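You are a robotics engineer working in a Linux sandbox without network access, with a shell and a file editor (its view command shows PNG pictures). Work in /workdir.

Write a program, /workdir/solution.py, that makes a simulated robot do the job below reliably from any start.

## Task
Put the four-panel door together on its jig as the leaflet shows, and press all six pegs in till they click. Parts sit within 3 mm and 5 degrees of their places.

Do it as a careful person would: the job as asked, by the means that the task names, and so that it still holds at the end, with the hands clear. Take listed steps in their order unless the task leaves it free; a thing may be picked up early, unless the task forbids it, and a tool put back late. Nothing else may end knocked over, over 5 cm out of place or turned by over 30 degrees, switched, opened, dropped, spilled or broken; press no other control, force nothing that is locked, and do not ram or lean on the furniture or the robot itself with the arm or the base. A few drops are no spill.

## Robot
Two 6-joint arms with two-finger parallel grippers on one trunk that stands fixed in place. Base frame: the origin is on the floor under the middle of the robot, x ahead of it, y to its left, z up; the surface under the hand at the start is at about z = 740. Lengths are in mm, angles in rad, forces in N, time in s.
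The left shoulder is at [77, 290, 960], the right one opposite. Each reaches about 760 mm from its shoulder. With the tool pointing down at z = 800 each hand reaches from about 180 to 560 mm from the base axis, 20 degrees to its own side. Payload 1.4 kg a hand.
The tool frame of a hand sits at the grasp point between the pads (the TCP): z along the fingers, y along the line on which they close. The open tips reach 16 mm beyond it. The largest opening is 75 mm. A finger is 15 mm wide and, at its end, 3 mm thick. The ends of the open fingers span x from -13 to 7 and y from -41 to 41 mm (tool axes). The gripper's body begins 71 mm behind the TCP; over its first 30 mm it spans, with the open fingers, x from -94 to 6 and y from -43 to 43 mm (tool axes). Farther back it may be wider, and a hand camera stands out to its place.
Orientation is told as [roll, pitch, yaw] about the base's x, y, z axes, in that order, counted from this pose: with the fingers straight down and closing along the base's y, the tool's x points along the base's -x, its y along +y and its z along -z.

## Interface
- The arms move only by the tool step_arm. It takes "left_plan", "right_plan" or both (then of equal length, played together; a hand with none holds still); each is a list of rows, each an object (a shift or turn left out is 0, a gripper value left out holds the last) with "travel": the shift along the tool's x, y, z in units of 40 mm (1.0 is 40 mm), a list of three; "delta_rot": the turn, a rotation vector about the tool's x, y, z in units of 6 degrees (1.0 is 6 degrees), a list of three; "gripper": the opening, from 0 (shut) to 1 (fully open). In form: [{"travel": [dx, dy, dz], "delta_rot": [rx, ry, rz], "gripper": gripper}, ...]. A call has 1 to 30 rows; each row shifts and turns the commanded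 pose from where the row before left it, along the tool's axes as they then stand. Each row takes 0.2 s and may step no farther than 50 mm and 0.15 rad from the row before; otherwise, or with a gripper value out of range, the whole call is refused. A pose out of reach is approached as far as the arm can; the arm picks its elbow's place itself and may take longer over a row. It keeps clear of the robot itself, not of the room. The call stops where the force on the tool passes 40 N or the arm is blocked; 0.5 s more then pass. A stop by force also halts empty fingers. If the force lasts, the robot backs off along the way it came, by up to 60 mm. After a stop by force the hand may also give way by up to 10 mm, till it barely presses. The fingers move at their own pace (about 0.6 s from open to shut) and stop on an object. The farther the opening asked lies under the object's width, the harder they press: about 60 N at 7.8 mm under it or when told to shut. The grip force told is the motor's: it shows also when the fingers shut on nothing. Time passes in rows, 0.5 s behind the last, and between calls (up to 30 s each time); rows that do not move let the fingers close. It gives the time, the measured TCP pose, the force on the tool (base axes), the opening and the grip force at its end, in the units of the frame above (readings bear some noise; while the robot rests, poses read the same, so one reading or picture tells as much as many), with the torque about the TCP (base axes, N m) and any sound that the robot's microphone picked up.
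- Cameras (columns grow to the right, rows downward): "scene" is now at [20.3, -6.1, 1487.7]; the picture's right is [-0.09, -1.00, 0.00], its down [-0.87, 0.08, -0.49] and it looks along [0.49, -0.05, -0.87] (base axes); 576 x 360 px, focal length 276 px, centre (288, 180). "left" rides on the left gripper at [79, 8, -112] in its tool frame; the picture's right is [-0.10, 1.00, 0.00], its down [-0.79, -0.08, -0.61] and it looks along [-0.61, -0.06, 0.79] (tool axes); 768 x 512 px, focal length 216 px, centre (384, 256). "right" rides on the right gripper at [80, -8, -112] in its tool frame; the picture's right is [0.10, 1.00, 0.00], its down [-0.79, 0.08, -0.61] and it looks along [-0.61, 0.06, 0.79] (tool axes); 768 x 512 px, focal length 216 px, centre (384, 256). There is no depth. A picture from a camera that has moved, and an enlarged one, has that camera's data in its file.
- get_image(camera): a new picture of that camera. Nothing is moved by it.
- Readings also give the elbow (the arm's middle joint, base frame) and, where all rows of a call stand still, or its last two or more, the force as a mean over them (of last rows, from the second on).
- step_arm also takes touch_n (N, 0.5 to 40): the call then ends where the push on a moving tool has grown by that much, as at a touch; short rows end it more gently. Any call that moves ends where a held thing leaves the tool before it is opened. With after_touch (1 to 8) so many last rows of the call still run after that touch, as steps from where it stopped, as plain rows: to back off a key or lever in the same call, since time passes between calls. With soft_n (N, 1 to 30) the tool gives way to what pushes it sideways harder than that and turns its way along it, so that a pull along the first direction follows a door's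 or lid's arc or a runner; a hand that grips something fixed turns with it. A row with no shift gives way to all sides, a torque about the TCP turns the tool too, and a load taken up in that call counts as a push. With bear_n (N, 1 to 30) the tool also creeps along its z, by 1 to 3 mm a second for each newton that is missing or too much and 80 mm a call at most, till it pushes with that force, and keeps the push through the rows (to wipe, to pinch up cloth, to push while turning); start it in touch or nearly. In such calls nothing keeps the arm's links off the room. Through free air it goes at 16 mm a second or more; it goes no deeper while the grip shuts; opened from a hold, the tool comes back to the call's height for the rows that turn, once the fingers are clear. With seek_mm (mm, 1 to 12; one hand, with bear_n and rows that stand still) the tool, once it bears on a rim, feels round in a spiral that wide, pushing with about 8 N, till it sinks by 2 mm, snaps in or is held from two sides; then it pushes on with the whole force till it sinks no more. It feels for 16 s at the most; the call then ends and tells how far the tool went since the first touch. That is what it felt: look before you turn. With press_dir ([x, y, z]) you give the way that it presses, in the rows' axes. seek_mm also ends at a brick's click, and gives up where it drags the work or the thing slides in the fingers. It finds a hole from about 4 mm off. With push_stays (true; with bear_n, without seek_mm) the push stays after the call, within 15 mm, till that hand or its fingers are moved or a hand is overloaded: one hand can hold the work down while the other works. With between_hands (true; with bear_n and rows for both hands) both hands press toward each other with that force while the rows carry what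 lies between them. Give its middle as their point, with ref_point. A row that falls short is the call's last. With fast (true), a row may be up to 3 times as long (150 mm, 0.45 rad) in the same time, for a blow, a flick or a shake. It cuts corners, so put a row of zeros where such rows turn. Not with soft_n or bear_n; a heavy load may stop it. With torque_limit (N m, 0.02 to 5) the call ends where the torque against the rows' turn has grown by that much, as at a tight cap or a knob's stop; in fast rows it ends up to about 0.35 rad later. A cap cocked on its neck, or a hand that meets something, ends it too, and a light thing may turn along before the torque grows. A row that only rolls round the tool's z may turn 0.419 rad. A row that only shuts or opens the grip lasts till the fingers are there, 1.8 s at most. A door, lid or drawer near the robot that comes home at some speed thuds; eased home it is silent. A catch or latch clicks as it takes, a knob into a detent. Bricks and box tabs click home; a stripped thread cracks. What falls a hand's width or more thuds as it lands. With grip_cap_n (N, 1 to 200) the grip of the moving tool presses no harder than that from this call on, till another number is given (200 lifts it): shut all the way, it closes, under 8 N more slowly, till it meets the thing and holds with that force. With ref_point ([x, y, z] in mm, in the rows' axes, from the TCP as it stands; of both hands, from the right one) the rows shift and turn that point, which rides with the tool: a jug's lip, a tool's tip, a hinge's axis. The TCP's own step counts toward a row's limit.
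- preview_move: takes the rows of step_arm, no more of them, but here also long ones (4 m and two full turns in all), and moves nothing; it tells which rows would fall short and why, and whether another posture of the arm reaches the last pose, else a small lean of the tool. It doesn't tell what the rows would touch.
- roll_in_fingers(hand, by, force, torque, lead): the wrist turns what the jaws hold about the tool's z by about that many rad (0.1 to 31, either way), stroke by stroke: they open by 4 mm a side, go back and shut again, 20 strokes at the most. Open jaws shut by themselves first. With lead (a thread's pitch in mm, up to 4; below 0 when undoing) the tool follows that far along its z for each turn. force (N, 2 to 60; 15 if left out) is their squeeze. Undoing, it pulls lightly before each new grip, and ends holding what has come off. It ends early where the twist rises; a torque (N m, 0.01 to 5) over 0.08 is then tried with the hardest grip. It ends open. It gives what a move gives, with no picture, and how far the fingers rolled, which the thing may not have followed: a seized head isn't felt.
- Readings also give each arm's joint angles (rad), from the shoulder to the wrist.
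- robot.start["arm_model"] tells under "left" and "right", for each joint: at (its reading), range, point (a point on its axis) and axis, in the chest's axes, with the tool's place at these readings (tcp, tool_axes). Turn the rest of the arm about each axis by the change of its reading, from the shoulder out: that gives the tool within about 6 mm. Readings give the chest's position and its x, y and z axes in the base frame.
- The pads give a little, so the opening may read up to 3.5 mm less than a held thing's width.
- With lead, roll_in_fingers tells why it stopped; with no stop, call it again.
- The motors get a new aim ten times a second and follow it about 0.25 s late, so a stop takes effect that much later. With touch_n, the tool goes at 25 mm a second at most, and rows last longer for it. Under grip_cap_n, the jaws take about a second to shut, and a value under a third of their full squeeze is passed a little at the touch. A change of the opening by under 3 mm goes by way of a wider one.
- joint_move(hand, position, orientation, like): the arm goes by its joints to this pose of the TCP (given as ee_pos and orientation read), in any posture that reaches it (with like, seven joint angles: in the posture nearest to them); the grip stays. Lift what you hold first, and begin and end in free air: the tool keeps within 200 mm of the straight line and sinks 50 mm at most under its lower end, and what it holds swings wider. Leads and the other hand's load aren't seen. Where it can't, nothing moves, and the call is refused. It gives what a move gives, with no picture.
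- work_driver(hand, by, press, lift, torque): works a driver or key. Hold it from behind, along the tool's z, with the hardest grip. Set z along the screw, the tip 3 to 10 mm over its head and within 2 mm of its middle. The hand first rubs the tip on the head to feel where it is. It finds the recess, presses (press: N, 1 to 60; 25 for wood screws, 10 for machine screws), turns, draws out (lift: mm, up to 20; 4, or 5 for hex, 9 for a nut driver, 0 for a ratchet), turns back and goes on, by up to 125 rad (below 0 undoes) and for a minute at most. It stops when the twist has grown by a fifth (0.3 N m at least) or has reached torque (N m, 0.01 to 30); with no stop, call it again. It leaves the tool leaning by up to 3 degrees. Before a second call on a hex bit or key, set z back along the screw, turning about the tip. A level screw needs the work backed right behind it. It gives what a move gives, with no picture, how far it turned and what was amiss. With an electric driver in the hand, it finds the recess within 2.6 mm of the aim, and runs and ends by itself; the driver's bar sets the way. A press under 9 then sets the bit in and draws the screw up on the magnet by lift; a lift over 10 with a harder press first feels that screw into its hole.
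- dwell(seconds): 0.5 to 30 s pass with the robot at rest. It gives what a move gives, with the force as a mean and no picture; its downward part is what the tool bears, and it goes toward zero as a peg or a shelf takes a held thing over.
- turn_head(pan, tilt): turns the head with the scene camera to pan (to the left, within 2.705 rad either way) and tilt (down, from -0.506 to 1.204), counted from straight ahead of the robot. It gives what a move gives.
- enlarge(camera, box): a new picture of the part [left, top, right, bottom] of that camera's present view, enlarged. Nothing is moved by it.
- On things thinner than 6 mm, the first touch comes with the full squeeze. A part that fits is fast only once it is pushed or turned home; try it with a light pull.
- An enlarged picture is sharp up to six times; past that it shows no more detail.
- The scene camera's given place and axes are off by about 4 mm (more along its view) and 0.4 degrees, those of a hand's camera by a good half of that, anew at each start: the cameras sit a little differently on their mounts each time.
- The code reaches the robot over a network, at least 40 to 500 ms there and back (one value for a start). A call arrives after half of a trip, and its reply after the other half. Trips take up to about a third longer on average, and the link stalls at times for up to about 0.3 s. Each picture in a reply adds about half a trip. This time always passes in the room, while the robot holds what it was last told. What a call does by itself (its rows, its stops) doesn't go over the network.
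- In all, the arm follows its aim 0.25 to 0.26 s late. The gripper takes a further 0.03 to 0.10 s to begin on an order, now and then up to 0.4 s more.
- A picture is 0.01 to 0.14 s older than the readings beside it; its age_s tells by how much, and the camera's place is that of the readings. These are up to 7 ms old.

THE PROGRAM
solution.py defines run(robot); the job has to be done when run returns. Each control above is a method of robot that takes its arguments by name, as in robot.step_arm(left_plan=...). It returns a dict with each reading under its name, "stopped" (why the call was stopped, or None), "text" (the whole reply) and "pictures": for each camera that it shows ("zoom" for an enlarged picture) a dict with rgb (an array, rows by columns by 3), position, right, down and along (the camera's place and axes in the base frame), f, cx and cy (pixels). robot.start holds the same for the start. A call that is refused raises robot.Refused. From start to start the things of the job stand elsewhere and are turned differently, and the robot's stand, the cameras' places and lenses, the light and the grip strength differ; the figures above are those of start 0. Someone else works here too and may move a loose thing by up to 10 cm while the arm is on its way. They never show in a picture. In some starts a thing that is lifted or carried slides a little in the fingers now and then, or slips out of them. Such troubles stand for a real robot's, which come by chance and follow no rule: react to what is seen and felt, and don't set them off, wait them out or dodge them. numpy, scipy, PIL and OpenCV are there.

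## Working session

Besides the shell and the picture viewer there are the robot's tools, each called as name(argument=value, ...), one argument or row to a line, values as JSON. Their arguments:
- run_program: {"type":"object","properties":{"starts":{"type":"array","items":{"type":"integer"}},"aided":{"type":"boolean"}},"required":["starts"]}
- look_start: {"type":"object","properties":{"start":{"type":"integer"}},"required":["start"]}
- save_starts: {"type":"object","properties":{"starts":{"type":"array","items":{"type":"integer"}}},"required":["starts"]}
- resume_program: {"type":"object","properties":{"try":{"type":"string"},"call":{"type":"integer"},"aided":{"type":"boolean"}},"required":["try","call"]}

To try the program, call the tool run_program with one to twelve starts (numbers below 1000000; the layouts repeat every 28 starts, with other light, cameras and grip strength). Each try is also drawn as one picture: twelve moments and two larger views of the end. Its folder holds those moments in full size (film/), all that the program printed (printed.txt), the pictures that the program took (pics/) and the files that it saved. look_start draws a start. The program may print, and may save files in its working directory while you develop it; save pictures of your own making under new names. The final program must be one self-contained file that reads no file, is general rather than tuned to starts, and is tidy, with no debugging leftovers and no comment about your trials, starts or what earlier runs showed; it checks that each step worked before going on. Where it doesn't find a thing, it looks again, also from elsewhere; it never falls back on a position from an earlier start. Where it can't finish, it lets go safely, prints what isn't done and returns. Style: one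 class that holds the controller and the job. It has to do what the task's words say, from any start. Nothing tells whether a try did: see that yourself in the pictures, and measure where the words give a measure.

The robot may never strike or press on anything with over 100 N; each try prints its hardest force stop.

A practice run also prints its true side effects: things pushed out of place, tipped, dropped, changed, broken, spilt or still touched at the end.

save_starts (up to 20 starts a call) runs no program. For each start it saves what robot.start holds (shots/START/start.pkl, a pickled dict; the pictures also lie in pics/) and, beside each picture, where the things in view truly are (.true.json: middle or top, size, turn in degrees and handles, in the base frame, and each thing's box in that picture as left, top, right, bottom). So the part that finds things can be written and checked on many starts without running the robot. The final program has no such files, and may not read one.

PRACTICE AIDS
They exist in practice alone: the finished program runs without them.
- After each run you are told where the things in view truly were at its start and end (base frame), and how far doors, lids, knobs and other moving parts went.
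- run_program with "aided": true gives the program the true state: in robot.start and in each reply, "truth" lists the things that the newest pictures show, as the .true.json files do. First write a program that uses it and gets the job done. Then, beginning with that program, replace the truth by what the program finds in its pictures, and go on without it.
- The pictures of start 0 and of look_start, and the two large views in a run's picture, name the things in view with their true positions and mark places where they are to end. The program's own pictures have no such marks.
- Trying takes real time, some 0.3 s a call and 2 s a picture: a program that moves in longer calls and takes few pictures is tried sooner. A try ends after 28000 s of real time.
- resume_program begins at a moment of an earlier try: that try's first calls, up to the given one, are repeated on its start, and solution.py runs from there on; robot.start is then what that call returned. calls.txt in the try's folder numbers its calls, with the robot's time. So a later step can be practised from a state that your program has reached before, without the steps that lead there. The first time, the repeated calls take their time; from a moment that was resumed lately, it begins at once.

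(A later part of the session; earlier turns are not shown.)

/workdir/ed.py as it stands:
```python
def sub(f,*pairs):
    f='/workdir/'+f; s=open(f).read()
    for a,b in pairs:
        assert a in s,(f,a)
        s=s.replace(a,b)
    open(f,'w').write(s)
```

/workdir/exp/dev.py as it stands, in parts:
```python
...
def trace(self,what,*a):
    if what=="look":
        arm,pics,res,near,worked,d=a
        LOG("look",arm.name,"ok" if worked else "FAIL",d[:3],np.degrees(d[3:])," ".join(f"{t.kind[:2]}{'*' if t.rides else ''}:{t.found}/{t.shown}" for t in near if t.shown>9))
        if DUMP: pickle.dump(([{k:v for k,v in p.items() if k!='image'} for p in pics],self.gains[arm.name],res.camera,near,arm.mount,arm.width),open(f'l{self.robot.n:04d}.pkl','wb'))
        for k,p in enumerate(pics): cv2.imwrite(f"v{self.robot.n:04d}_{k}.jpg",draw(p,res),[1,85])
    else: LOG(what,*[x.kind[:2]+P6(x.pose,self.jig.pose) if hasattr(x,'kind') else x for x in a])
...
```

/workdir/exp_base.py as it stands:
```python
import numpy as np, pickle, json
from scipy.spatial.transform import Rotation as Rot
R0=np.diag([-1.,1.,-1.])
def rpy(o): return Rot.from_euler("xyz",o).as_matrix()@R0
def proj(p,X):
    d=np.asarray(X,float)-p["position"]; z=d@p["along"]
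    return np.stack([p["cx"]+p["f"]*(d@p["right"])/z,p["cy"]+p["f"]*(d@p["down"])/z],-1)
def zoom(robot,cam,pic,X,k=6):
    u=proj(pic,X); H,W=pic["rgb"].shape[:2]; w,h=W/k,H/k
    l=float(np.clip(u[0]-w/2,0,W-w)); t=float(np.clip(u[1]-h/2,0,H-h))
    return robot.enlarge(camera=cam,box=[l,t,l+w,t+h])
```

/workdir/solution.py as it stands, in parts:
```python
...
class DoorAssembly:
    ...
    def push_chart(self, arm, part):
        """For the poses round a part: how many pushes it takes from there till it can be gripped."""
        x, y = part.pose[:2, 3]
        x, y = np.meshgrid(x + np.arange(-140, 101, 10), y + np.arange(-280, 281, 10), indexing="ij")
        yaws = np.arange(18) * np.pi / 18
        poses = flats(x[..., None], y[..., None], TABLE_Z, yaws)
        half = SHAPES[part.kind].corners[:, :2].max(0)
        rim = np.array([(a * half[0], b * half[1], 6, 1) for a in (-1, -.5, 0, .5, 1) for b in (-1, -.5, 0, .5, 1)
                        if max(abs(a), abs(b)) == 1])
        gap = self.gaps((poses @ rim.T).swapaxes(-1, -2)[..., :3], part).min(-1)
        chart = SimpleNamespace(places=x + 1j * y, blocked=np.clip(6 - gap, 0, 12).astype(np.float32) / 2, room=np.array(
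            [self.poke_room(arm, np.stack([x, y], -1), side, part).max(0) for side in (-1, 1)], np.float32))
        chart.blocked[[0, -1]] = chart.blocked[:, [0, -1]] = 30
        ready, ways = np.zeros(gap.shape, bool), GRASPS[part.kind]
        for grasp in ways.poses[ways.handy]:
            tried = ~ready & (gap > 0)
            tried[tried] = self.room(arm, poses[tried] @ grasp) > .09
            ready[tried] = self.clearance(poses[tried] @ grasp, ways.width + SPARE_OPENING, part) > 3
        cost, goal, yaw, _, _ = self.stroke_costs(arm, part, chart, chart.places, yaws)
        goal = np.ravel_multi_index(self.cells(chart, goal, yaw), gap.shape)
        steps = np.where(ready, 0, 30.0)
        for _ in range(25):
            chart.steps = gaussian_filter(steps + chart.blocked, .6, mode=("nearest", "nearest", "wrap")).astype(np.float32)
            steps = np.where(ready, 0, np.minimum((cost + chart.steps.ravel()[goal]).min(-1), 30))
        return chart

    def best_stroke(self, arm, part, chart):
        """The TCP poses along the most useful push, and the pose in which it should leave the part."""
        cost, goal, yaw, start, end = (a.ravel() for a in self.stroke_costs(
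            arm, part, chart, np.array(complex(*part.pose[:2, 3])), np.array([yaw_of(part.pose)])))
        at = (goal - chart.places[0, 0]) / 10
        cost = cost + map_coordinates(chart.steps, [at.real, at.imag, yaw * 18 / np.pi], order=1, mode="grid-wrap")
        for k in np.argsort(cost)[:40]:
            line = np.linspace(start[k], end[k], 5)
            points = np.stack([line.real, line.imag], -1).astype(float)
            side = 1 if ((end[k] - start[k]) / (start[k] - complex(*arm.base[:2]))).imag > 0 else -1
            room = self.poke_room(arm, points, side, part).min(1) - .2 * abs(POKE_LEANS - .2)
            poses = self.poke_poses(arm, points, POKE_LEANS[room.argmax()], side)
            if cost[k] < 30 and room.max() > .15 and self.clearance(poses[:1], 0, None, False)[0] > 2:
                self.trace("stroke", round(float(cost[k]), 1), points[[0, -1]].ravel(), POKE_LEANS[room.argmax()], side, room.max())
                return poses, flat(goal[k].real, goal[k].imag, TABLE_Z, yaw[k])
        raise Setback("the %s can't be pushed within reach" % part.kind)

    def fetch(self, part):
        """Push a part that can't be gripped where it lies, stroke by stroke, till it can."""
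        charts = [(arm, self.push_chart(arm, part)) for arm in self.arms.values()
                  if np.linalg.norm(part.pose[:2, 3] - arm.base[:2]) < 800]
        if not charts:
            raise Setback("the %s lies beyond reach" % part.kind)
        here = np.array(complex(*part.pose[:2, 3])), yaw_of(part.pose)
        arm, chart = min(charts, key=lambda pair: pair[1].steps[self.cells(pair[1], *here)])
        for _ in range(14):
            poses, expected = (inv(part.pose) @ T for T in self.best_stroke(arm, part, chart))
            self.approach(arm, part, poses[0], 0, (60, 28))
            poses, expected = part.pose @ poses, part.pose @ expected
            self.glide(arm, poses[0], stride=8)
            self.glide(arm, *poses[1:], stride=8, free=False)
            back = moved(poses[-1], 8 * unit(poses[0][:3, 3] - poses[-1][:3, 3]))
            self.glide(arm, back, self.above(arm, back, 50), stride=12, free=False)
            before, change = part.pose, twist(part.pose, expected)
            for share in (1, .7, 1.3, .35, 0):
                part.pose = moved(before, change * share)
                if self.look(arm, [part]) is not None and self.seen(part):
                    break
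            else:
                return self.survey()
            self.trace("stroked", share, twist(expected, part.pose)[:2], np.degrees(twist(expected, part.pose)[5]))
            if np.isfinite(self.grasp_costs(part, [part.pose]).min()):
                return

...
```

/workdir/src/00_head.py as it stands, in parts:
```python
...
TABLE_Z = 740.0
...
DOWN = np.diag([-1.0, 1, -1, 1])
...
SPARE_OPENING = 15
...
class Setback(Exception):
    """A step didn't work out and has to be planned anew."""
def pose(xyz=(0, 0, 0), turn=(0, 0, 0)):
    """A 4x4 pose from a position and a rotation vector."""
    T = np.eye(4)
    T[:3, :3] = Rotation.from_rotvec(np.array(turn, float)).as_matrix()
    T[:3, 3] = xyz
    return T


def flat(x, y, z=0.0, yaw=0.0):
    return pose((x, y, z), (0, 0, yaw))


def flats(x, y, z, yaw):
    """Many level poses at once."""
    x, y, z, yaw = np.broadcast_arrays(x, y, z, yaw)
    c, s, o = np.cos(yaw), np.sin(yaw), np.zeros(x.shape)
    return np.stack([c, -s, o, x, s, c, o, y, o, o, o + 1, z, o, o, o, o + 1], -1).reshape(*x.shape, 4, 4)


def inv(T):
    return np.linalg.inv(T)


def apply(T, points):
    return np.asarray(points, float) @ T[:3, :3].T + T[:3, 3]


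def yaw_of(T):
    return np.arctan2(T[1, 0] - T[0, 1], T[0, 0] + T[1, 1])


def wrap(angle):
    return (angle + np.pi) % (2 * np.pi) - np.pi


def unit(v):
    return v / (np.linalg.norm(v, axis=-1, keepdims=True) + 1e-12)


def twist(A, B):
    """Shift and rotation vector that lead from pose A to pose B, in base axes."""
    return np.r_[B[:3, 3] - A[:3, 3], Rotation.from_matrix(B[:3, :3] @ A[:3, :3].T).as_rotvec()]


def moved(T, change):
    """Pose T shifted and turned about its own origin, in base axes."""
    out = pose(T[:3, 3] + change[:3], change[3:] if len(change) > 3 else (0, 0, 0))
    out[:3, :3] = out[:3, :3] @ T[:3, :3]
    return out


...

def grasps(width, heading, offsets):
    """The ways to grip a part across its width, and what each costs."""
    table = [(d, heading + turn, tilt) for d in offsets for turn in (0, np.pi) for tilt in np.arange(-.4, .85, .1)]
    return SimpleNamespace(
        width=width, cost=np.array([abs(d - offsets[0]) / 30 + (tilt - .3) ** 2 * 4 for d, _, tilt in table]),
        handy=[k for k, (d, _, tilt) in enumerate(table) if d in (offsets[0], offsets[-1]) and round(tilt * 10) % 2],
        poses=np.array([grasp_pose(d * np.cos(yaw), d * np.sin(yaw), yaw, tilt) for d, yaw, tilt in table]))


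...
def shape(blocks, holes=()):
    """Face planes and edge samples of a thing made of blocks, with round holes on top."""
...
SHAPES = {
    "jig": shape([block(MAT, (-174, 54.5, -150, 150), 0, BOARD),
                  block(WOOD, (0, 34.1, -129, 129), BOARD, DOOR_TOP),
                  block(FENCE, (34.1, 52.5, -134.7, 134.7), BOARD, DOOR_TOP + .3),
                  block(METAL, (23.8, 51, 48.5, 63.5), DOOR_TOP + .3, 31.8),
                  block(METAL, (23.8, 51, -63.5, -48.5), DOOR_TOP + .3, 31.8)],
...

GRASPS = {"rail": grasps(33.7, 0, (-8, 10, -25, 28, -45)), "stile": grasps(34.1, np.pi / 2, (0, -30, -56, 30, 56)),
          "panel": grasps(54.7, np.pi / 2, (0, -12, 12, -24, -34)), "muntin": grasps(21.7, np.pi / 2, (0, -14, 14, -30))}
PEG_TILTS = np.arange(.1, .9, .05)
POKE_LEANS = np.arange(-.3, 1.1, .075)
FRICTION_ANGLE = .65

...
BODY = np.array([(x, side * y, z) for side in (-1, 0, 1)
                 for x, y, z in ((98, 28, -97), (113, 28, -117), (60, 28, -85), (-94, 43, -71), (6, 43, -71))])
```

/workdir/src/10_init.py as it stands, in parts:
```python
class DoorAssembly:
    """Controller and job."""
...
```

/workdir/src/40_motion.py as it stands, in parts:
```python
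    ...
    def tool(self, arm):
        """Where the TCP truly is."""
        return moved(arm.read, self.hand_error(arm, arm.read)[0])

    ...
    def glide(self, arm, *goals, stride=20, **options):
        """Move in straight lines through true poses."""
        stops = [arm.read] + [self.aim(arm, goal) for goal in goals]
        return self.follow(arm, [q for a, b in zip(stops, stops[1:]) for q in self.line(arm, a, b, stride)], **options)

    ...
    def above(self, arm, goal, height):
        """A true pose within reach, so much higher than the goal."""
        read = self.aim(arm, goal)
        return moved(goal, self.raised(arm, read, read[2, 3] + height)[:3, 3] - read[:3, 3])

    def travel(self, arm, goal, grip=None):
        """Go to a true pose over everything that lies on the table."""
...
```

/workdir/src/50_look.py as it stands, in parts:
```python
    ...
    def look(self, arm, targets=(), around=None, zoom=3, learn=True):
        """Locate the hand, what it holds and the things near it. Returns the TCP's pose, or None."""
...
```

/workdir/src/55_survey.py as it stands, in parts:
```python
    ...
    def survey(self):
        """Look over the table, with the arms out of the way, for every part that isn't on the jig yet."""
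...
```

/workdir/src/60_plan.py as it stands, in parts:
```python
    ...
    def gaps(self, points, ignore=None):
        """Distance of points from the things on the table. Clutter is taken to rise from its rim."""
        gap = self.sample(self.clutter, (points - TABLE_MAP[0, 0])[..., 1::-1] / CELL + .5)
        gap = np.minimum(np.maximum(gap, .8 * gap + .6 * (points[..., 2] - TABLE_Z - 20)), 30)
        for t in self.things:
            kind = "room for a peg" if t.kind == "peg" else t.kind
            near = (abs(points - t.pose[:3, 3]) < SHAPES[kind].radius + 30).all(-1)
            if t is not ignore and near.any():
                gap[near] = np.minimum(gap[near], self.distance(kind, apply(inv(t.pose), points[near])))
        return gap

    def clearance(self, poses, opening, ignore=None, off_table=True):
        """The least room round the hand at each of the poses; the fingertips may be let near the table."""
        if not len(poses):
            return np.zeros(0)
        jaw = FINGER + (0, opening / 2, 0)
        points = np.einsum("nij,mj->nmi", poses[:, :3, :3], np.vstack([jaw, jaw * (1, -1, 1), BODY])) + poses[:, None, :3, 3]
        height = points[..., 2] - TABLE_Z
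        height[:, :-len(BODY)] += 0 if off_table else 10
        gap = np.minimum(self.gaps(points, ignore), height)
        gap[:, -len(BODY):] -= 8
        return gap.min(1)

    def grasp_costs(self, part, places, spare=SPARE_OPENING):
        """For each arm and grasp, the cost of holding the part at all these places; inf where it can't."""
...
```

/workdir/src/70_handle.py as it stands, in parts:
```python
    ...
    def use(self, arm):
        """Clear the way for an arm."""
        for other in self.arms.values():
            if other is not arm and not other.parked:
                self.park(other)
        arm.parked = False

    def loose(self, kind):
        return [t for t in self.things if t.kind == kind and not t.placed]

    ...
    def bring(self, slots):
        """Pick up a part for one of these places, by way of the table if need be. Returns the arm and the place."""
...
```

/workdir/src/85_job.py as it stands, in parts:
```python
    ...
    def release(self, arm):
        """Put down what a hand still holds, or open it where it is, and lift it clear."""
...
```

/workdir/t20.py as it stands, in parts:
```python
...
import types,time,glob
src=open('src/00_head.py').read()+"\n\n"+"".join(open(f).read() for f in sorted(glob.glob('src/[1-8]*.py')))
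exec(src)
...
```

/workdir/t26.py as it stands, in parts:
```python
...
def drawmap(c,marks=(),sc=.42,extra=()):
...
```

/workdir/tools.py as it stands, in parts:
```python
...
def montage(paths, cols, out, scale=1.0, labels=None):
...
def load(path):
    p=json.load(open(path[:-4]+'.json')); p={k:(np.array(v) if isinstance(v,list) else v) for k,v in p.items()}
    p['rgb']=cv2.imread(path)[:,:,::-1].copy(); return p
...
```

```bash
cd /workdir; cp -r src src_032; cat > src/75_fetch.py <<'E'

    # ---------------------------------------------------------------- pushing far parts within reach

    @staticmethod
    def pusher(kind, rake=None):
        """The shut fingertips as a means to push, or the far end of the stile, held at the TCP pose rake.

        Its axes lie on the table, x pointing outward. It has stances for pushes to the right and to the left,
        and three outlines, as complex numbers: the least and the most that meets a part, and what must clear it.
        """
        if rake is None:
            leans = np.arange(-.3, .8, .15)
            stances = np.array([[pose(turn=(0, -lean, 0)) @ DOWN @ flat(0, 0, 0, turn) for lean in leans]
                                for turn in (-np.pi / 2, np.pi / 2)])
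            stances[..., :3, 3] = (0, 0, 5) - stances[..., :3, :3] @ (.75, 0, 16)
            return SimpleNamespace(rake=False, stances=stances, awkward=.2 * abs(leans - .2), slants=(.45, 1.57, 2.7),
                                   outlines=[-np.linspace(0, length, 3) + 0j for length in (0, 8, 16)], radius=5,
                                   opening=0, edges=np.zeros((0, 3)))
        side = -np.sign(rake[1, 3])
        hold = inv(flat(0, side * 129, 0, side * np.pi / 2)) @ rake
        pitches = np.arange(.22, .56, .055)
        stances = np.array([[pose((0, 0, -1), (0, pitch, 0)) @ hold for pitch in pitches]] * 2)
        lengths = (16, 34, 75) if kind == "panel" else (26, 52, 75)
        return SimpleNamespace(
            rake=True, stances=stances, awkward=pitches - .22, slants=(.95, 1.57, 2.2), radius=3, opening=34,
            outlines=[(np.linspace(0, -length, 7)[:, None] + (14j, -14j)).ravel() for length in lengths],
            edges=apply(inv(hold), [(x, y, 0) for x in range(5, -240, -14) for y in (-17, 17)]))

    def push_room(self, arm, pusher, places, heading, left, part):
        """The TCP poses with the pusher at places in each stance, and the room that they leave; 1 is ample."""
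        poses = flats(places.real, places.imag, TABLE_Z, heading)[..., None, :, :] @ pusher.stances[left]
        room = np.minimum(self.room(arm, poses) / .2, 1)
        near = room > .2
        room[near] = np.minimum(room[near], self.clearance(poses[near], pusher.opening, part, False, pusher.edges) / 10)
        return poses, room - pusher.awkward

    def strokes(self, kind, pusher, headings, yaws):
        """Straight pushes of a part that lies at the origin at these yaws, each with two ways it may turn out."""
        heading, left, slant, share = (a.ravel() for a in np.meshgrid(
            range(len(headings)), (0, 1), pusher.slants, np.linspace(-.8, .8, 5), indexing="ij"))
        facing = np.exp(1j * headings[heading])
        way, axes = facing * np.exp(1j * slant * (2 * left - 1)), np.exp(1j * yaws)[:, None]
        corners = SHAPES[kind].corners
        half, spread = corners[:, :2].max(0), np.linalg.norm(corners[corners[:, 2] == 0][0, :2])

        def gap(z):
            return self.distance(kind, np.stack([z.real, z.imag, np.full(z.shape, 9)], -1)) - pusher.radius

        breadth = abs((way / axes).imag) * half[0] + abs((way / axes).real) * half[1]
        start = way * (1j * share * breadth - 180) - facing * pusher.outlines[0].mean()
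        for _ in range(20):
            start += way * np.maximum(gap((start[..., None] + facing[:, None] * pusher.outlines[2]) / axes[..., None]).min(-1) - 8, 0)
        points = np.array([(start + aside * way)[..., None] + facing[:, None] * outline
                           for aside, outline in zip((-3j, 3j), pusher.outlines)])
        shift, yaw, ends = np.zeros(points.shape[:-1], complex), np.zeros(points.shape[:-1]) + yaws[:, None], []
        for length in range(1, 121):
            axes = np.exp(1j * yaw)
            at = (points + (way * length - shift)[..., None]) / axes[..., None]
            at = np.take_along_axis(at, gap(at).argmin(-1)[..., None], -1)[..., 0]
            normal = np.exp(1j * np.angle(gap(at - .5) - gap(at + .5) + 1j * (gap(at - .5j) - gap(at + .5j))))
            lever = 1j * (at + pusher.radius * normal) / spread
            sticking = way / axes - lever * (way / axes * lever.conj()).real / (1 + abs(lever) ** 2)
            force = normal * np.exp(1j * np.clip(np.angle(sticking / normal), -FRICTION_ANGLE, FRICTION_ANGLE))
            spin = (force * lever.conj()).real
            size = np.maximum(-gap(at), 0) / np.maximum(((force + lever * spin) / normal).real, .3)
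            shift, yaw = shift + size * force * axes, yaw + size * spin / spread
            if length in (25, 45, 75, 120):
                ends.append((heading, left, start, start + way * length, shift, yaw))
        return SimpleNamespace(**{name: np.concatenate(column, -1) for name, column in zip(
            ("heading", "left", "start", "end", "shift", "yaw"), zip(*ends))})

    @staticmethod
    def cells(chart, x, y, shift=0j, yaw=0):
        """Where in a chart's flattened tables the poses lie that are so far from x and y."""
        (nx, ny, turns), corner = chart.blocked.shape, chart.places[0, 0]
        i, j = (np.clip(np.rint(d / 10), 0, n - 1).astype(np.int32)
                for d, n in ((x + shift.real - corner.real, nx), (y + shift.imag - corner.imag, ny)))
        return i * ny * turns + np.rint(np.multiply(yaw, turns / np.pi)).astype(np.int32) % turns + j * turns

    def stroke_costs(self, chart, strokes, x, y, yaws):
        """The cost of every push of the part at these poses."""
        table = (2 * strokes.heading + strokes.left).astype(np.int32) * chart.places.size
        room = np.minimum(*[chart.room.take(self.cells(chart, x, y, at) // chart.blocked.shape[2] + table)
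                            for at in (strokes.start, strokes.end)])
        halfway = self.cells(chart, x, y, strokes.shift.mean(0) / 2, (yaws[:, None] + strokes.yaw.mean(0)) / 2)
        effort = 2 + abs(strokes.end - strokes.start).astype(np.float32) / 200
        return effort - np.where(room > .4, room, -100) + chart.blocked.take(halfway)

    def push_chart(self, arm, pusher, part):
        """For the poses round a part: how many pushes it takes from there till it can be gripped."""
        x, y = part.pose[0, 3] + np.arange(-140, 101, 10)[:, None], part.pose[1, 3] + np.arange(-380, 381, 10)
        yaws = np.arange(18) * np.pi / 18
        poses = flats(x[..., None], y[:, None], TABLE_Z, yaws)
        half = SHAPES[part.kind].corners[:, :2].max(0)
        rim = np.array([(a * half[0], b * half[1], 6, 1) for a in (-1, -.5, 0, .5, 1) for b in (-1, -.5, 0, .5, 1)
                        if max(abs(a), abs(b)) == 1])
        gap = self.gaps((poses @ rim.T).swapaxes(-1, -2)[..., :3], part).min(-1)
        chart = SimpleNamespace(
            arm=arm, rake=pusher.rake, places=x + 1j * y, blocked=np.clip(6 - gap, 0, 12).astype(np.float32) / 2,
            headings=np.arctan2(*(part.pose[:3, 3] - arm.base)[1::-1]) + np.arange(-2, 3) * .33 - .2 * arm.side * pusher.rake)
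        chart.blocked[[0, -1]] = chart.blocked[:, [0, -1]] = 30
        chart.room = np.array([self.push_room(arm, pusher, chart.places, heading, left, part)[1].max(-1)
                               for heading in chart.headings for left in (0, 1)], np.float32)
        ready, ways = np.zeros(gap.shape, bool), GRASPS[part.kind]
        for taker, grasp in itertools.product(self.arms.values(), ways.poses[ways.handy]):
            tried = ~ready & (gap > 0) & (abs(chart.places - complex(*taker.base[:2])) < 720)[..., None]
            tried[tried] = self.room(taker, poses[tried] @ grasp) > .15
            ready[tried] = self.clearance(poses[tried] @ grasp, ways.width + SPARE_OPENING, part) > 4
        strokes, x, y = self.strokes(part.kind, pusher, chart.headings, yaws), x[..., None, None], y[:, None, None]
        cost = self.stroke_costs(chart, strokes, x, y, yaws)
        first, second = (self.cells(chart, x, y, *outcome) for outcome in zip(strokes.shift, strokes.yaw))
        steps = np.where(ready, 0, 30.0)
        for _ in range(20):
            chart.steps = gaussian_filter(steps + chart.blocked, .6, mode=("nearest", "nearest", "wrap")).astype(np.float32)
            steps = np.array([(c + (chart.steps.take(a) + chart.steps.take(b)) / 2).min(-1) for c, a, b in zip(cost, first, second)])
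            steps = np.where(ready, 0, np.minimum(steps, 30))
        chart.cost = steps.take(self.cells(chart, *part.pose[:2, 3], yaw=yaw_of(part.pose))) + 3 * pusher.rake
        return chart

    def best_chart(self, part):
        """The chart of the arm and the means by which a part is soonest fetched."""
        charts, ways = [], GRASPS["stile"]
        for rake, arm in itertools.product((None, ways.poses[ways.rakes][0]), self.arms.values()):
            distance = np.linalg.norm(part.pose[:2, 3] - arm.base[:2])
            if distance < 700 if rake is None else (500 < distance < 820 and part.kind != "stile" and self.loose("stile")):
                charts.append(self.push_chart(arm, self.pusher(part.kind, rake), part))
                self.trace("chart", arm.name, charts[-1].rake, round(float(charts[-1].cost), 1))
                if charts[-1].cost < 5:
                    break
        if not charts:
            raise Setback("the %s lies beyond reach" % part.kind)
        return min(charts, key=lambda chart: chart.cost)

    def best_stroke(self, chart, pusher, part):
        """The TCP poses along the most useful push, its heading, and the pose in which it should leave the part."""
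        (x, y), yaws = part.pose[:2, 3], np.array([yaw_of(part.pose)])
        strokes = self.strokes(part.kind, pusher, chart.headings, yaws)
        goals, yaw = complex(x, y) + strokes.shift[:, 0], strokes.yaw[:, 0]
        at = (goals - chart.places[0, 0]) / 10
        cost = self.stroke_costs(chart, strokes, x, y, yaws)[0] + np.mean(map_coordinates(
            chart.steps, [at.real, at.imag, yaw * 18 / np.pi], order=1, mode="grid-wrap"), 0)
        for k in np.argsort(cost)[:60]:
            line, heading = complex(x, y) + np.linspace(strokes.start[0, k], strokes.end[0, k], 7), chart.headings[strokes.heading[k]]
            poses, room = self.push_room(chart.arm, pusher, line, heading, strokes.left[k], part)
            poses = poses[:, room.min(0).argmax()]
            if cost[k] < 30 and room.min(0).max() > .3 and self.clearance(poses[:1], pusher.opening, None, False, pusher.edges)[0] > 2:
                self.trace("stroke", round(float(cost[k]), 1), line[[0, -1]].view(float), round(np.degrees(heading)), room.min(0).argmax(), round(room.min(0).max(), 2))
                return poses, heading, flat(goals[:, k].mean().real, goals[:, k].mean().imag, TABLE_Z, yaw[:, k].mean())
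        raise Setback("the %s can't be pushed within reach" % part.kind)

    def stroke(self, arm, part, poses, heading):
        """Come in from the robot's side, lower the pusher beside a part, push, and leave the same way."""
        inward, ahead = -80 * np.array([np.cos(heading), np.sin(heading), 0]), unit(poses[-1, :3, 3] - poses[0, :3, 3])
        self.use(arm)
        self.travel(arm, self.above(arm, moved(poses[0], inward * bool(arm.held)), 65), grip=0)
        self.look(arm)
        self.glide(arm, self.above(arm, poses[0], 60), self.above(arm, poses[0], 26))
        planned = part.pose
        self.look(arm, [part])
        poses = flat(*part.pose[:2, 3] - planned[:2, 3]) @ poses
        self.glide(arm, poses[0], stride=8, free=False)
        self.trace("lowered", twist(poses[0], self.tool(arm)) * (1, 1, 1, 57, 57, 57))
        self.glide(arm, *poses[1:], stride=8, free=False)
        short = (poses[-1, :3, 3] - self.tool(arm)[:3, 3]) @ ahead
        self.trace("pushed", twist(poses[-1], self.tool(arm)) * (1, 1, 1, 57, 57, 57))
        back = moved(poses[-1], -10 * ahead)
        clear = self.above(arm, back, 60)
        self.glide(arm, moved(poses[-1], ahead * np.clip(short, 0, 15)), back, clear,
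                   moved(clear, inward * bool(arm.held)), stride=12, free=False)

    def fetch(self, part):
        """Push a part that can't be gripped where it lies, stroke by stroke, till it can."""
        chart, expected = self.best_chart(part), part.pose
        arm = chart.arm
        if chart.rake:
            costs = np.where(GRASPS["stile"].rakes & np.array([[other is arm] for other in self.arms.values()]), 0, np.inf)
            self.bring("stile", lambda stile: {(None, 0): costs})
        for count in range(16):
            if count or chart.rake:
                self.survey()
                part = min(self.loose(part.kind), key=lambda t: np.linalg.norm(t.pose[:3, 3] - expected[:3, 3]), default=None)
                if part is None:
                    raise Setback("a part is lost from sight")
                self.trace("stroked", part.pose[:2, 3], round(np.degrees(yaw_of(part.pose))), twist(expected, part.pose)[:2],
                           round(np.degrees(wrap(2 * (yaw_of(part.pose) - yaw_of(expected))) / 2)))
            if self.grasp_costs(part, [part.pose]).min() < 4 + count / 2:
                break
            poses, heading, expected = self.best_stroke(chart, self.pusher(part.kind, inv(arm.grasp) if arm.held else None), part)
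            self.stroke(arm, part, poses, heading)
        if arm.held:
            self.release(arm)
E
python3 - <<'E'
from ed import sub
sub('src/60_plan.py',
("            if t is not ignore and near.any():","            if t is not ignore and not t.rides and near.any():"),
('''    def clearance(self, poses, opening, ignore=None, off_table=True):
        """The least room round the hand at each of the poses; the fingertips may be let near the table."""''',
'''    def clearance(self, poses, opening, ignore=None, off_table=True, held=np.zeros((0, 3))):
        """The least room round the hand and points of what it holds. All but its body may be let near the table."""'''),
("np.vstack([jaw, jaw * (1, -1, 1), BODY])","np.vstack([held, jaw, jaw * (1, -1, 1), BODY])"),
("0 if off_table else 10","0 if off_table else 20"))
sub('src/00_head.py',
("""        handy=[k for k, (d, _, tilt) in enumerate(table) if d in (offsets[0], offsets[-1]) and round(tilt * 10) % 2],
""","""        handy=[k for k, (d, _, tilt) in enumerate(table) if d in (offsets[0], offsets[-1]) and round(tilt * 10) % 2],
        rakes=np.array([d < -100 for d, _, _ in table]),
"""),
('''def grasps(width, heading, offsets):
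    """The ways to grip a part across its width, and what each costs."""
    table = [(d, heading + turn, tilt) for d in offsets for turn in (0, np.pi) for tilt in np.arange(-.4, .85, .1)]
''','''def grasps(width, heading, offsets, ends=()):
    """The ways to grip a part across its width, and what each costs. Held by one of its ends, it serves as a rake."""
    table = [(d, heading + turn, tilt) for d in offsets for turn in (0, np.pi) for tilt in np.arange(-.4, .85, .1)]
    table += [(d, heading + turn, .55) for d in ends for turn in (0, np.pi)]
'''),
("(0, -30, -56, 30, 56))","(0, -30, -56, 30, 56), (-105,))"),
("POKE_LEANS = np.arange(-.3, 1.1, .075)\n",""))
E
cat > t22.py <<'E'
import sys; sys.path.insert(0,'.')
from tools import *
import types,time,glob
src=open('src/00_head.py').read()+"\n\n"+"".join(open(f).read() for f in sorted(glob.glob('src/[1-8]*.py')))
exec(src)
np.set_printoptions(precision=1,suppress=True,linewidth=200)
def controller(s):
    f=[f for f in sorted(glob.glob('runs/03[123]_start*/cp_01.pkl')) if int(f.split('start')[1].split('/')[0])%28==s%28]
    if not f: return None
    n,start,st=pickle.load(open(f[0],'rb'))
    c=DoorAssembly(SimpleNamespace(start=start)); c.trace=lambda *a:None
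    for k in('things','jig','clutter'): setattr(c,k,st[k])
    return c
if __name__=='__main__':
  rng=np.random.default_rng(0)
  for s in map(int,sys.argv[1:]):
    c=controller(s)
    if c is None: continue
    for kind in('rail','panel','panel','muntin','panel','stile'):
      for _ in range({'rail':3,'panel':1,'muntin':2,'stile':1}[kind]+(kind=='panel' and not c.loose('muntin'))):
            p=min(c.loose(kind),key=lambda t:(c.grasp_costs(t,[t.pose]).min(),t.pose[0,3]))
            if not np.isfinite(c.grasp_costs(p,[p.pose]).min()):
                tr=[]; c.trace=lambda *a:tr.append(a[1:]); t0=time.time(); ch=c.best_chart(p); t1=time.time()-t0; charts=list(tr)
                path=[(*p.pose[:2,3].round().tolist(),round(np.degrees(yaw_of(p.pose))))]
                pu=c.pusher(kind,GRASPS['stile'].poses[-1] if ch.rake else None)
                try:
                    for k in range(16):
                        _,h,T=c.best_stroke(ch,pu,p); d=twist(p.pose,T); m=np.linalg.norm(d[:2])+30*abs(d[5])
                        p.pose=moved(T,np.r_[rng.normal(size=2)*m*.08,0,0,0,rng.normal()*m*.003]); path.append((*p.pose[:2,3].round().tolist(),round(np.degrees(yaw_of(p.pose)))))
                        if c.grasp_costs(p,[p.pose]).min()<4.5+k/2: break
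                    else: path.append('LIMIT')
                except Setback as e: path.append('FAIL')
                print(s,kind,'%.0fs'%t1,charts,len(path)-1,path[0],path[-2:] if isinstance(path[-1],str) else path[-1],flush=True)
            c.things=[t for t in c.things if t is not p]
E
(python3 t22.py 0 1 2 3 4 5 7 9 10 11 13 > tmp/a.txt 2>&1 &  python3 t22.py 14 15 16 17 18 19 20 21 23 25 27 > tmp/b.txt 2>&1; wait); cat tmp/a.txt tmp/b.txt
```

```text
0 muntin 61s [('right', False, 22.1), ('left', True, 33.0), ('right', True, 20.0)] 10 (696.0, -37.0, 32) (667.0, 40.0, 70)
1 muntin 14s [('right', False, 3.7)] 2 (670.0, -61.0, 170) (677.0, -75.0, 117)
1 panel 13s [('right', False, 1.5)] 1 (655.0, -534.0, 118) (642.0, -516.0, 82)
3 muntin 55s [('right', False, 13.5), ('left', True, 33.0), ('right', True, 5.5)] 4 (700.0, -66.0, 22) (690.0, -57.0, 106)
4 panel 14s [('right', False, 1.5)] 1 (642.0, -237.0, 176) (635.0, -271.0, 143)
4 panel 13s [('right', False, 1.8)] 1 (663.0, -490.0, 0) (654.0, -516.0, 44)
5 panel 38s [('left', True, 33.0), ('right', True, 17.3)] 17 (740.0, -102.0, 176) [(741.0, -102.0, 176), 'LIMIT']
7 muntin 59s [('left', False, 30.0), ('right', False, 30.0), ('left', True, 24.3), ('right', True, 25.6)] 17 (685.0, 0.0, 170) [(685.0, 0.0, 170), 'LIMIT']
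7 panel 11s [('right', False, 1.2)] 1 (592.0, -424.0, 155) (604.0, -436.0, 118)
9 muntin 37s [('right', False, 6.9), ('left', True, 18.2), ('right', True, 9.6)] 4 (675.0, -37.0, 134) (675.0, -56.0, 106)
10 rail 11s [('left', False, 1.4)] 1 (567.0, 529.0, 104) (549.0, 538.0, 85)
11 rail 10s [('left', False, 3.5)] 2 (688.0, 380.0, 90) (588.0, 530.0, 65)
11 panel 11s [('right', False, 1.4)] 1 (660.0, -337.0, 21) (666.0, -367.0, 55)
11 panel 26s [('left', True, 33.0), ('right', True, 33.0)] 1 (744.0, -48.0, 148) [(744.0, -48.0, 148), 'FAIL']
13 panel 12s [('right', True, 6.3)] 2 (714.0, -556.0, 104) (625.0, -627.0, 86)
14 panel 44s [('left', True, 33.0), ('right', True, 33.0)] 1 (720.0, -43.0, 10) [(720.0, -43.0, 10), 'FAIL']
15 muntin 15s [('right', False, 1.5)] 1 (649.0, -297.0, 178) (628.0, -279.0, 146)
16 muntin 13s [('right', False, 0.0)] 1 (679.0, -108.0, 104) (677.0, -100.0, 93)
17 muntin 38s [('left', True, 33.0), ('right', True, 8.2)] 4 (725.0, -72.0, 12) (672.0, -150.0, -86)
18 muntin 13s [('right', False, 1.5)] 1 (708.0, -250.0, 92) (698.0, -233.0, 82)
19 rail 13s [('left', False, 1.6)] 1 (569.0, 600.0, 127) (549.0, 532.0, 177)
19 muntin 54s [('left', False, 6.7), ('left', True, 5.8), ('right', True, 33.0)] 1 (714.0, 130.0, 81) (702.0, 147.0, 90)
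20 rail 16s [('left', False, 1.4)] 1 (585.0, 474.0, 104) (560.0, 460.0, 81)
21 muntin 15s [('right', False, 1.3)] 1 (596.0, -391.0, -2) (564.0, -418.0, 23)
23 panel 12s [('right', False, 1.5)] 1 (642.0, -468.0, 175) (640.0, -498.0, -138)
25 muntin 13s [('right', False, 1.3)] 1 (644.0, -297.0, 164) (630.0, -273.0, 140)
27 muntin 18s [('right', True, 8.7)] 5 (760.0, -223.0, 160) (687.0, -112.0, 111)
27 panel 11s [('right', False, 1.5)] 1 (565.0, -632.0, 138) (581.0, -606.0, 98)
```

```bash
cd /workdir; cat > t28.py <<'E'
from t26 import *
s=int(sys.argv[1]); kind=sys.argv[2]; name=sys.argv[3]
c=controller(s); p=max(c.loose(kind),key=lambda t:t.pose[0,3])
c.things=[t for t in c.things if t is p or t.kind not in('rail','panel','muntin')]
pu=c.pusher(kind,GRASPS['stile'].poses[-1])
import cProfile,pstats
pr=cProfile.Profile(); pr.enable(); ch=c.push_chart(c.arms[name],pu,p); pr.disable(); pstats.Stats(pr).sort_stats('tottime').print_stats(7)
print(ch.cost,np.degrees(ch.headings))
ims=[]
def over(val,lo,hi):
    sc=.9; im=drawmap(c,[p],sc)
    for z,v in zip(ch.places.ravel(),val.ravel()):
        u=np.clip((v-lo)/(hi-lo),0,1)
        if u>0: cv2.circle(im,(int((700-z.imag)*sc),int((880-z.real)*sc)),2,(0,int(200*u),int(255*(1-u))),-1)
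    return im[:380,330:1130]
for k in (0,2,4): ims.append(over(ch.room[2*k],.4,1))
ims.append(over(-ch.steps.min(-1),-20,0)); ims.append(over(-ch.steps[:,:,0],-20,0)); ims.append(over(-ch.steps[:,:,9],-20,0))
montage(ims,2,'tmp/m.png',1,['room h0','room h2','room h4','min steps','yaw0','yaw90'])
E
python3 t28.py 14 panel right | grep -v '^$' | cut -c1-140; grep -h found runs/033_start51/log.txt
```

```text
         140051 function calls (135179 primitive calls) in 12.018 seconds
   Ordered by: internal time
   List reduced from 204 to 7 due to restriction <7>
   ncalls  tottime  percall  cumtime  percall filename:lineno(function)
     1004    3.050    0.003    3.050    0.003 {method 'take' of 'numpy.ndarray' objects}
      200    1.642    0.008    1.642    0.008 {built-in method numpy._core._multiarray_umath.c_einsum}
     5227    1.487    0.000    1.487    0.000 {method 'reduce' of 'numpy.ufunc' objects}
      915    1.409    0.002    1.831    0.002 <string>:814(distance)
       27    1.255    0.046    3.365    0.125 <string>:1004(gaps)
        1    0.863    0.863   12.018   12.018 <string>:1457(push_chart)
        1    0.357    0.357    1.094    1.094 <string>:1448(stroke_costs)
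33.0 [-28.   -9.1   9.8  28.7  47.6]
[10] found ra(-214.2 385.7 0.0 | 0.0 0.0 -0.7) 0.95 167 180
[10] found ra(1.0 335.5 0.0 | 0.0 0.0 176.2) 0.95 236 244
[10] found pa(-27.0 -506.6 0.0 | 0.0 0.0 88.1) 0.95 117 140
[10] found pa(89.0 -454.7 0.0 | 0.0 0.0 175.4) 0.95 105 106
[10] found mu(-48.0 -340.2 0.0 | 0.0 0.0 16.8) 0.94 134 134
[10] found st(-60.2 228.3 0.0 | 0.0 0.0 108.1) 0.94 217 318
[10] found mu(111.9 45.5 0.0 | 0.0 0.0 31.5) 0.92 100 102
[10] found ra(-92.9 498.3 0.0 | 0.0 0.0 152.3) 0.91 201 206
[10] found pa(-166.3 -481.1 0.0 | 0.0 0.0 125.7) 0.91 132 136
[10] found pa(77.2 -282.8 0.0 | 0.0 0.0 156.1) 0.9 175 175
```

View /workdir/tmp/m.png

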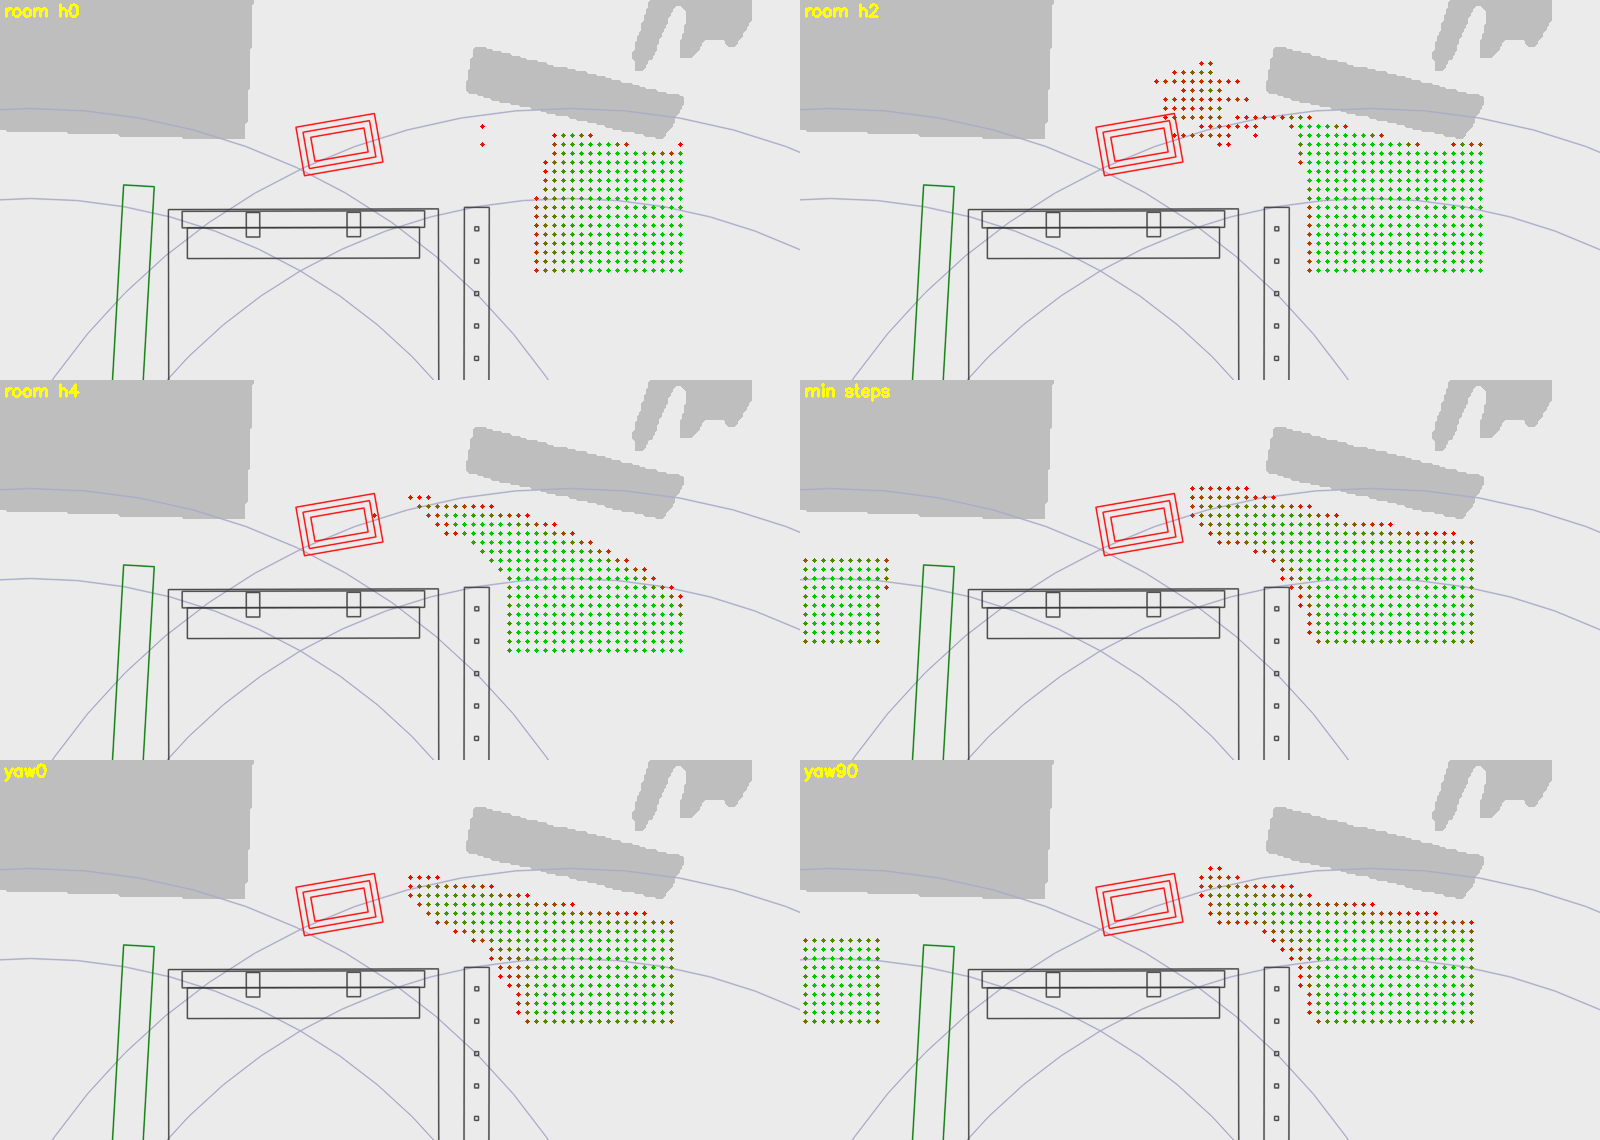

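```bash
cd /workdir; python3 - <<'E'
from ed import sub
sub('src/00_head.py',("(d, heading + turn, .55)","(d, heading + turn, .7)"),("(-105,)","(-110,)"))
sub('src/60_plan.py',
("""        points = np.einsum("nij,mj->nmi", poses[:, :3, :3], np.vstack([held, jaw, jaw * (1, -1, 1), BODY])) + poses[:, None, :3, 3]
""","""        points = np.tensordot(poses[:, :3, :3], np.vstack([held, jaw, jaw * (1, -1, 1), BODY]), (2, 1)).swapaxes(1, 2)
        points = points + poses[:, None, :3, 3]
"""),
("""            near = (abs(points - t.pose[:3, 3]) < SHAPES[kind].radius + 30).all(-1)
""","""            reach = SHAPES[kind].radius + 30
            near = low & (abs(points[..., 1] - t.pose[1, 3]) < reach) & (abs(points[..., 0] - t.pose[0, 3]) < reach)
"""),
("""        for t in self.things:
            kind = "room""","""        low = points[..., 2] < TABLE_Z + 70
        for t in self.things:
            kind = "room"""))
sub('src/75_fetch.py',
("np.arange(.22, .56, .055)","np.arange(.22, .66, .06)"),
("awkward=pitches - .22","awkward=pitches - .22"),
("        near = room > .2\n","        near = room > .45\n"),
("        return poses, room - pusher.awkward","        return poses, np.where(room > .45, 2 - room + pusher.awkward, 100)"),
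('''and the room that they leave; 1 is ample."""''','''and what a push costs there."""'''),
("def push_room(","def stance_costs("),
("        room = np.minimum(*[chart.room.take(","        cost = np.maximum(*[chart.costs.take("),
("""        effort = 2 + abs(strokes.end - strokes.start).astype(np.float32) / 200
        return effort - np.where(room > .4, room, -100) + chart.blocked.take(halfway)""",
"""        return cost + abs(strokes.end - strokes.start).astype(np.float32) / 200 + chart.blocked.take(halfway)"""),
("chart.room = np.array([self.push_room(arm, pusher, chart.places, heading, left, part)[1].max(-1)\n                               for",
 "chart.costs = np.array([self.stance_costs(arm, pusher, chart.places, heading, left, part)[1].min(-1)\n                                for"),
("""            poses, room = self.push_room(chart.arm, pusher, line, heading, strokes.left[k], part)
            poses = poses[:, room.min(0).argmax()]
            if cost[k] < 30 and room.min(0).max() > .3 and""","""            poses, costs = self.stance_costs(chart.arm, pusher, line, heading, strokes.left[k], part)
            poses = poses[:, costs.max(0).argmin()]
            if max(cost[k], costs.max(0).min()) < 30 and"""),
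("room.min(0).argmax(), round(room.min(0).max(), 2)","costs.max(0).argmin(), round(costs.max(0).min(), 2)"))
sub('t28.py',("over(ch.room[2*k],.4,1)","over(-ch.costs[2*k],-2.2,-1)"))
E
python3 t28.py 14 panel right | grep -v '^$' | cut -c1-140
```

```text
         140040 function calls (135168 primitive calls) in 10.754 seconds
   Ordered by: internal time
   List reduced from 210 to 7 due to restriction <7>
   ncalls  tottime  percall  cumtime  percall filename:lineno(function)
     1004    3.750    0.004    3.750    0.004 {method 'take' of 'numpy.ndarray' objects}
      915    1.311    0.001    1.755    0.002 <string>:814(distance)
       27    1.158    0.043    2.309    0.086 <string>:1004(gaps)
        1    0.988    0.988   10.754   10.754 <string>:1459(push_chart)
     4957    0.729    0.000    0.729    0.000 {method 'reduce' of 'numpy.ufunc' objects}
        1    0.353    0.353    1.669    1.669 <string>:1408(strokes)
      174    0.317    0.002    0.711    0.004 <string>:535(joints)
10.382854 [-28.   -9.1   9.8  28.7  47.6]
```

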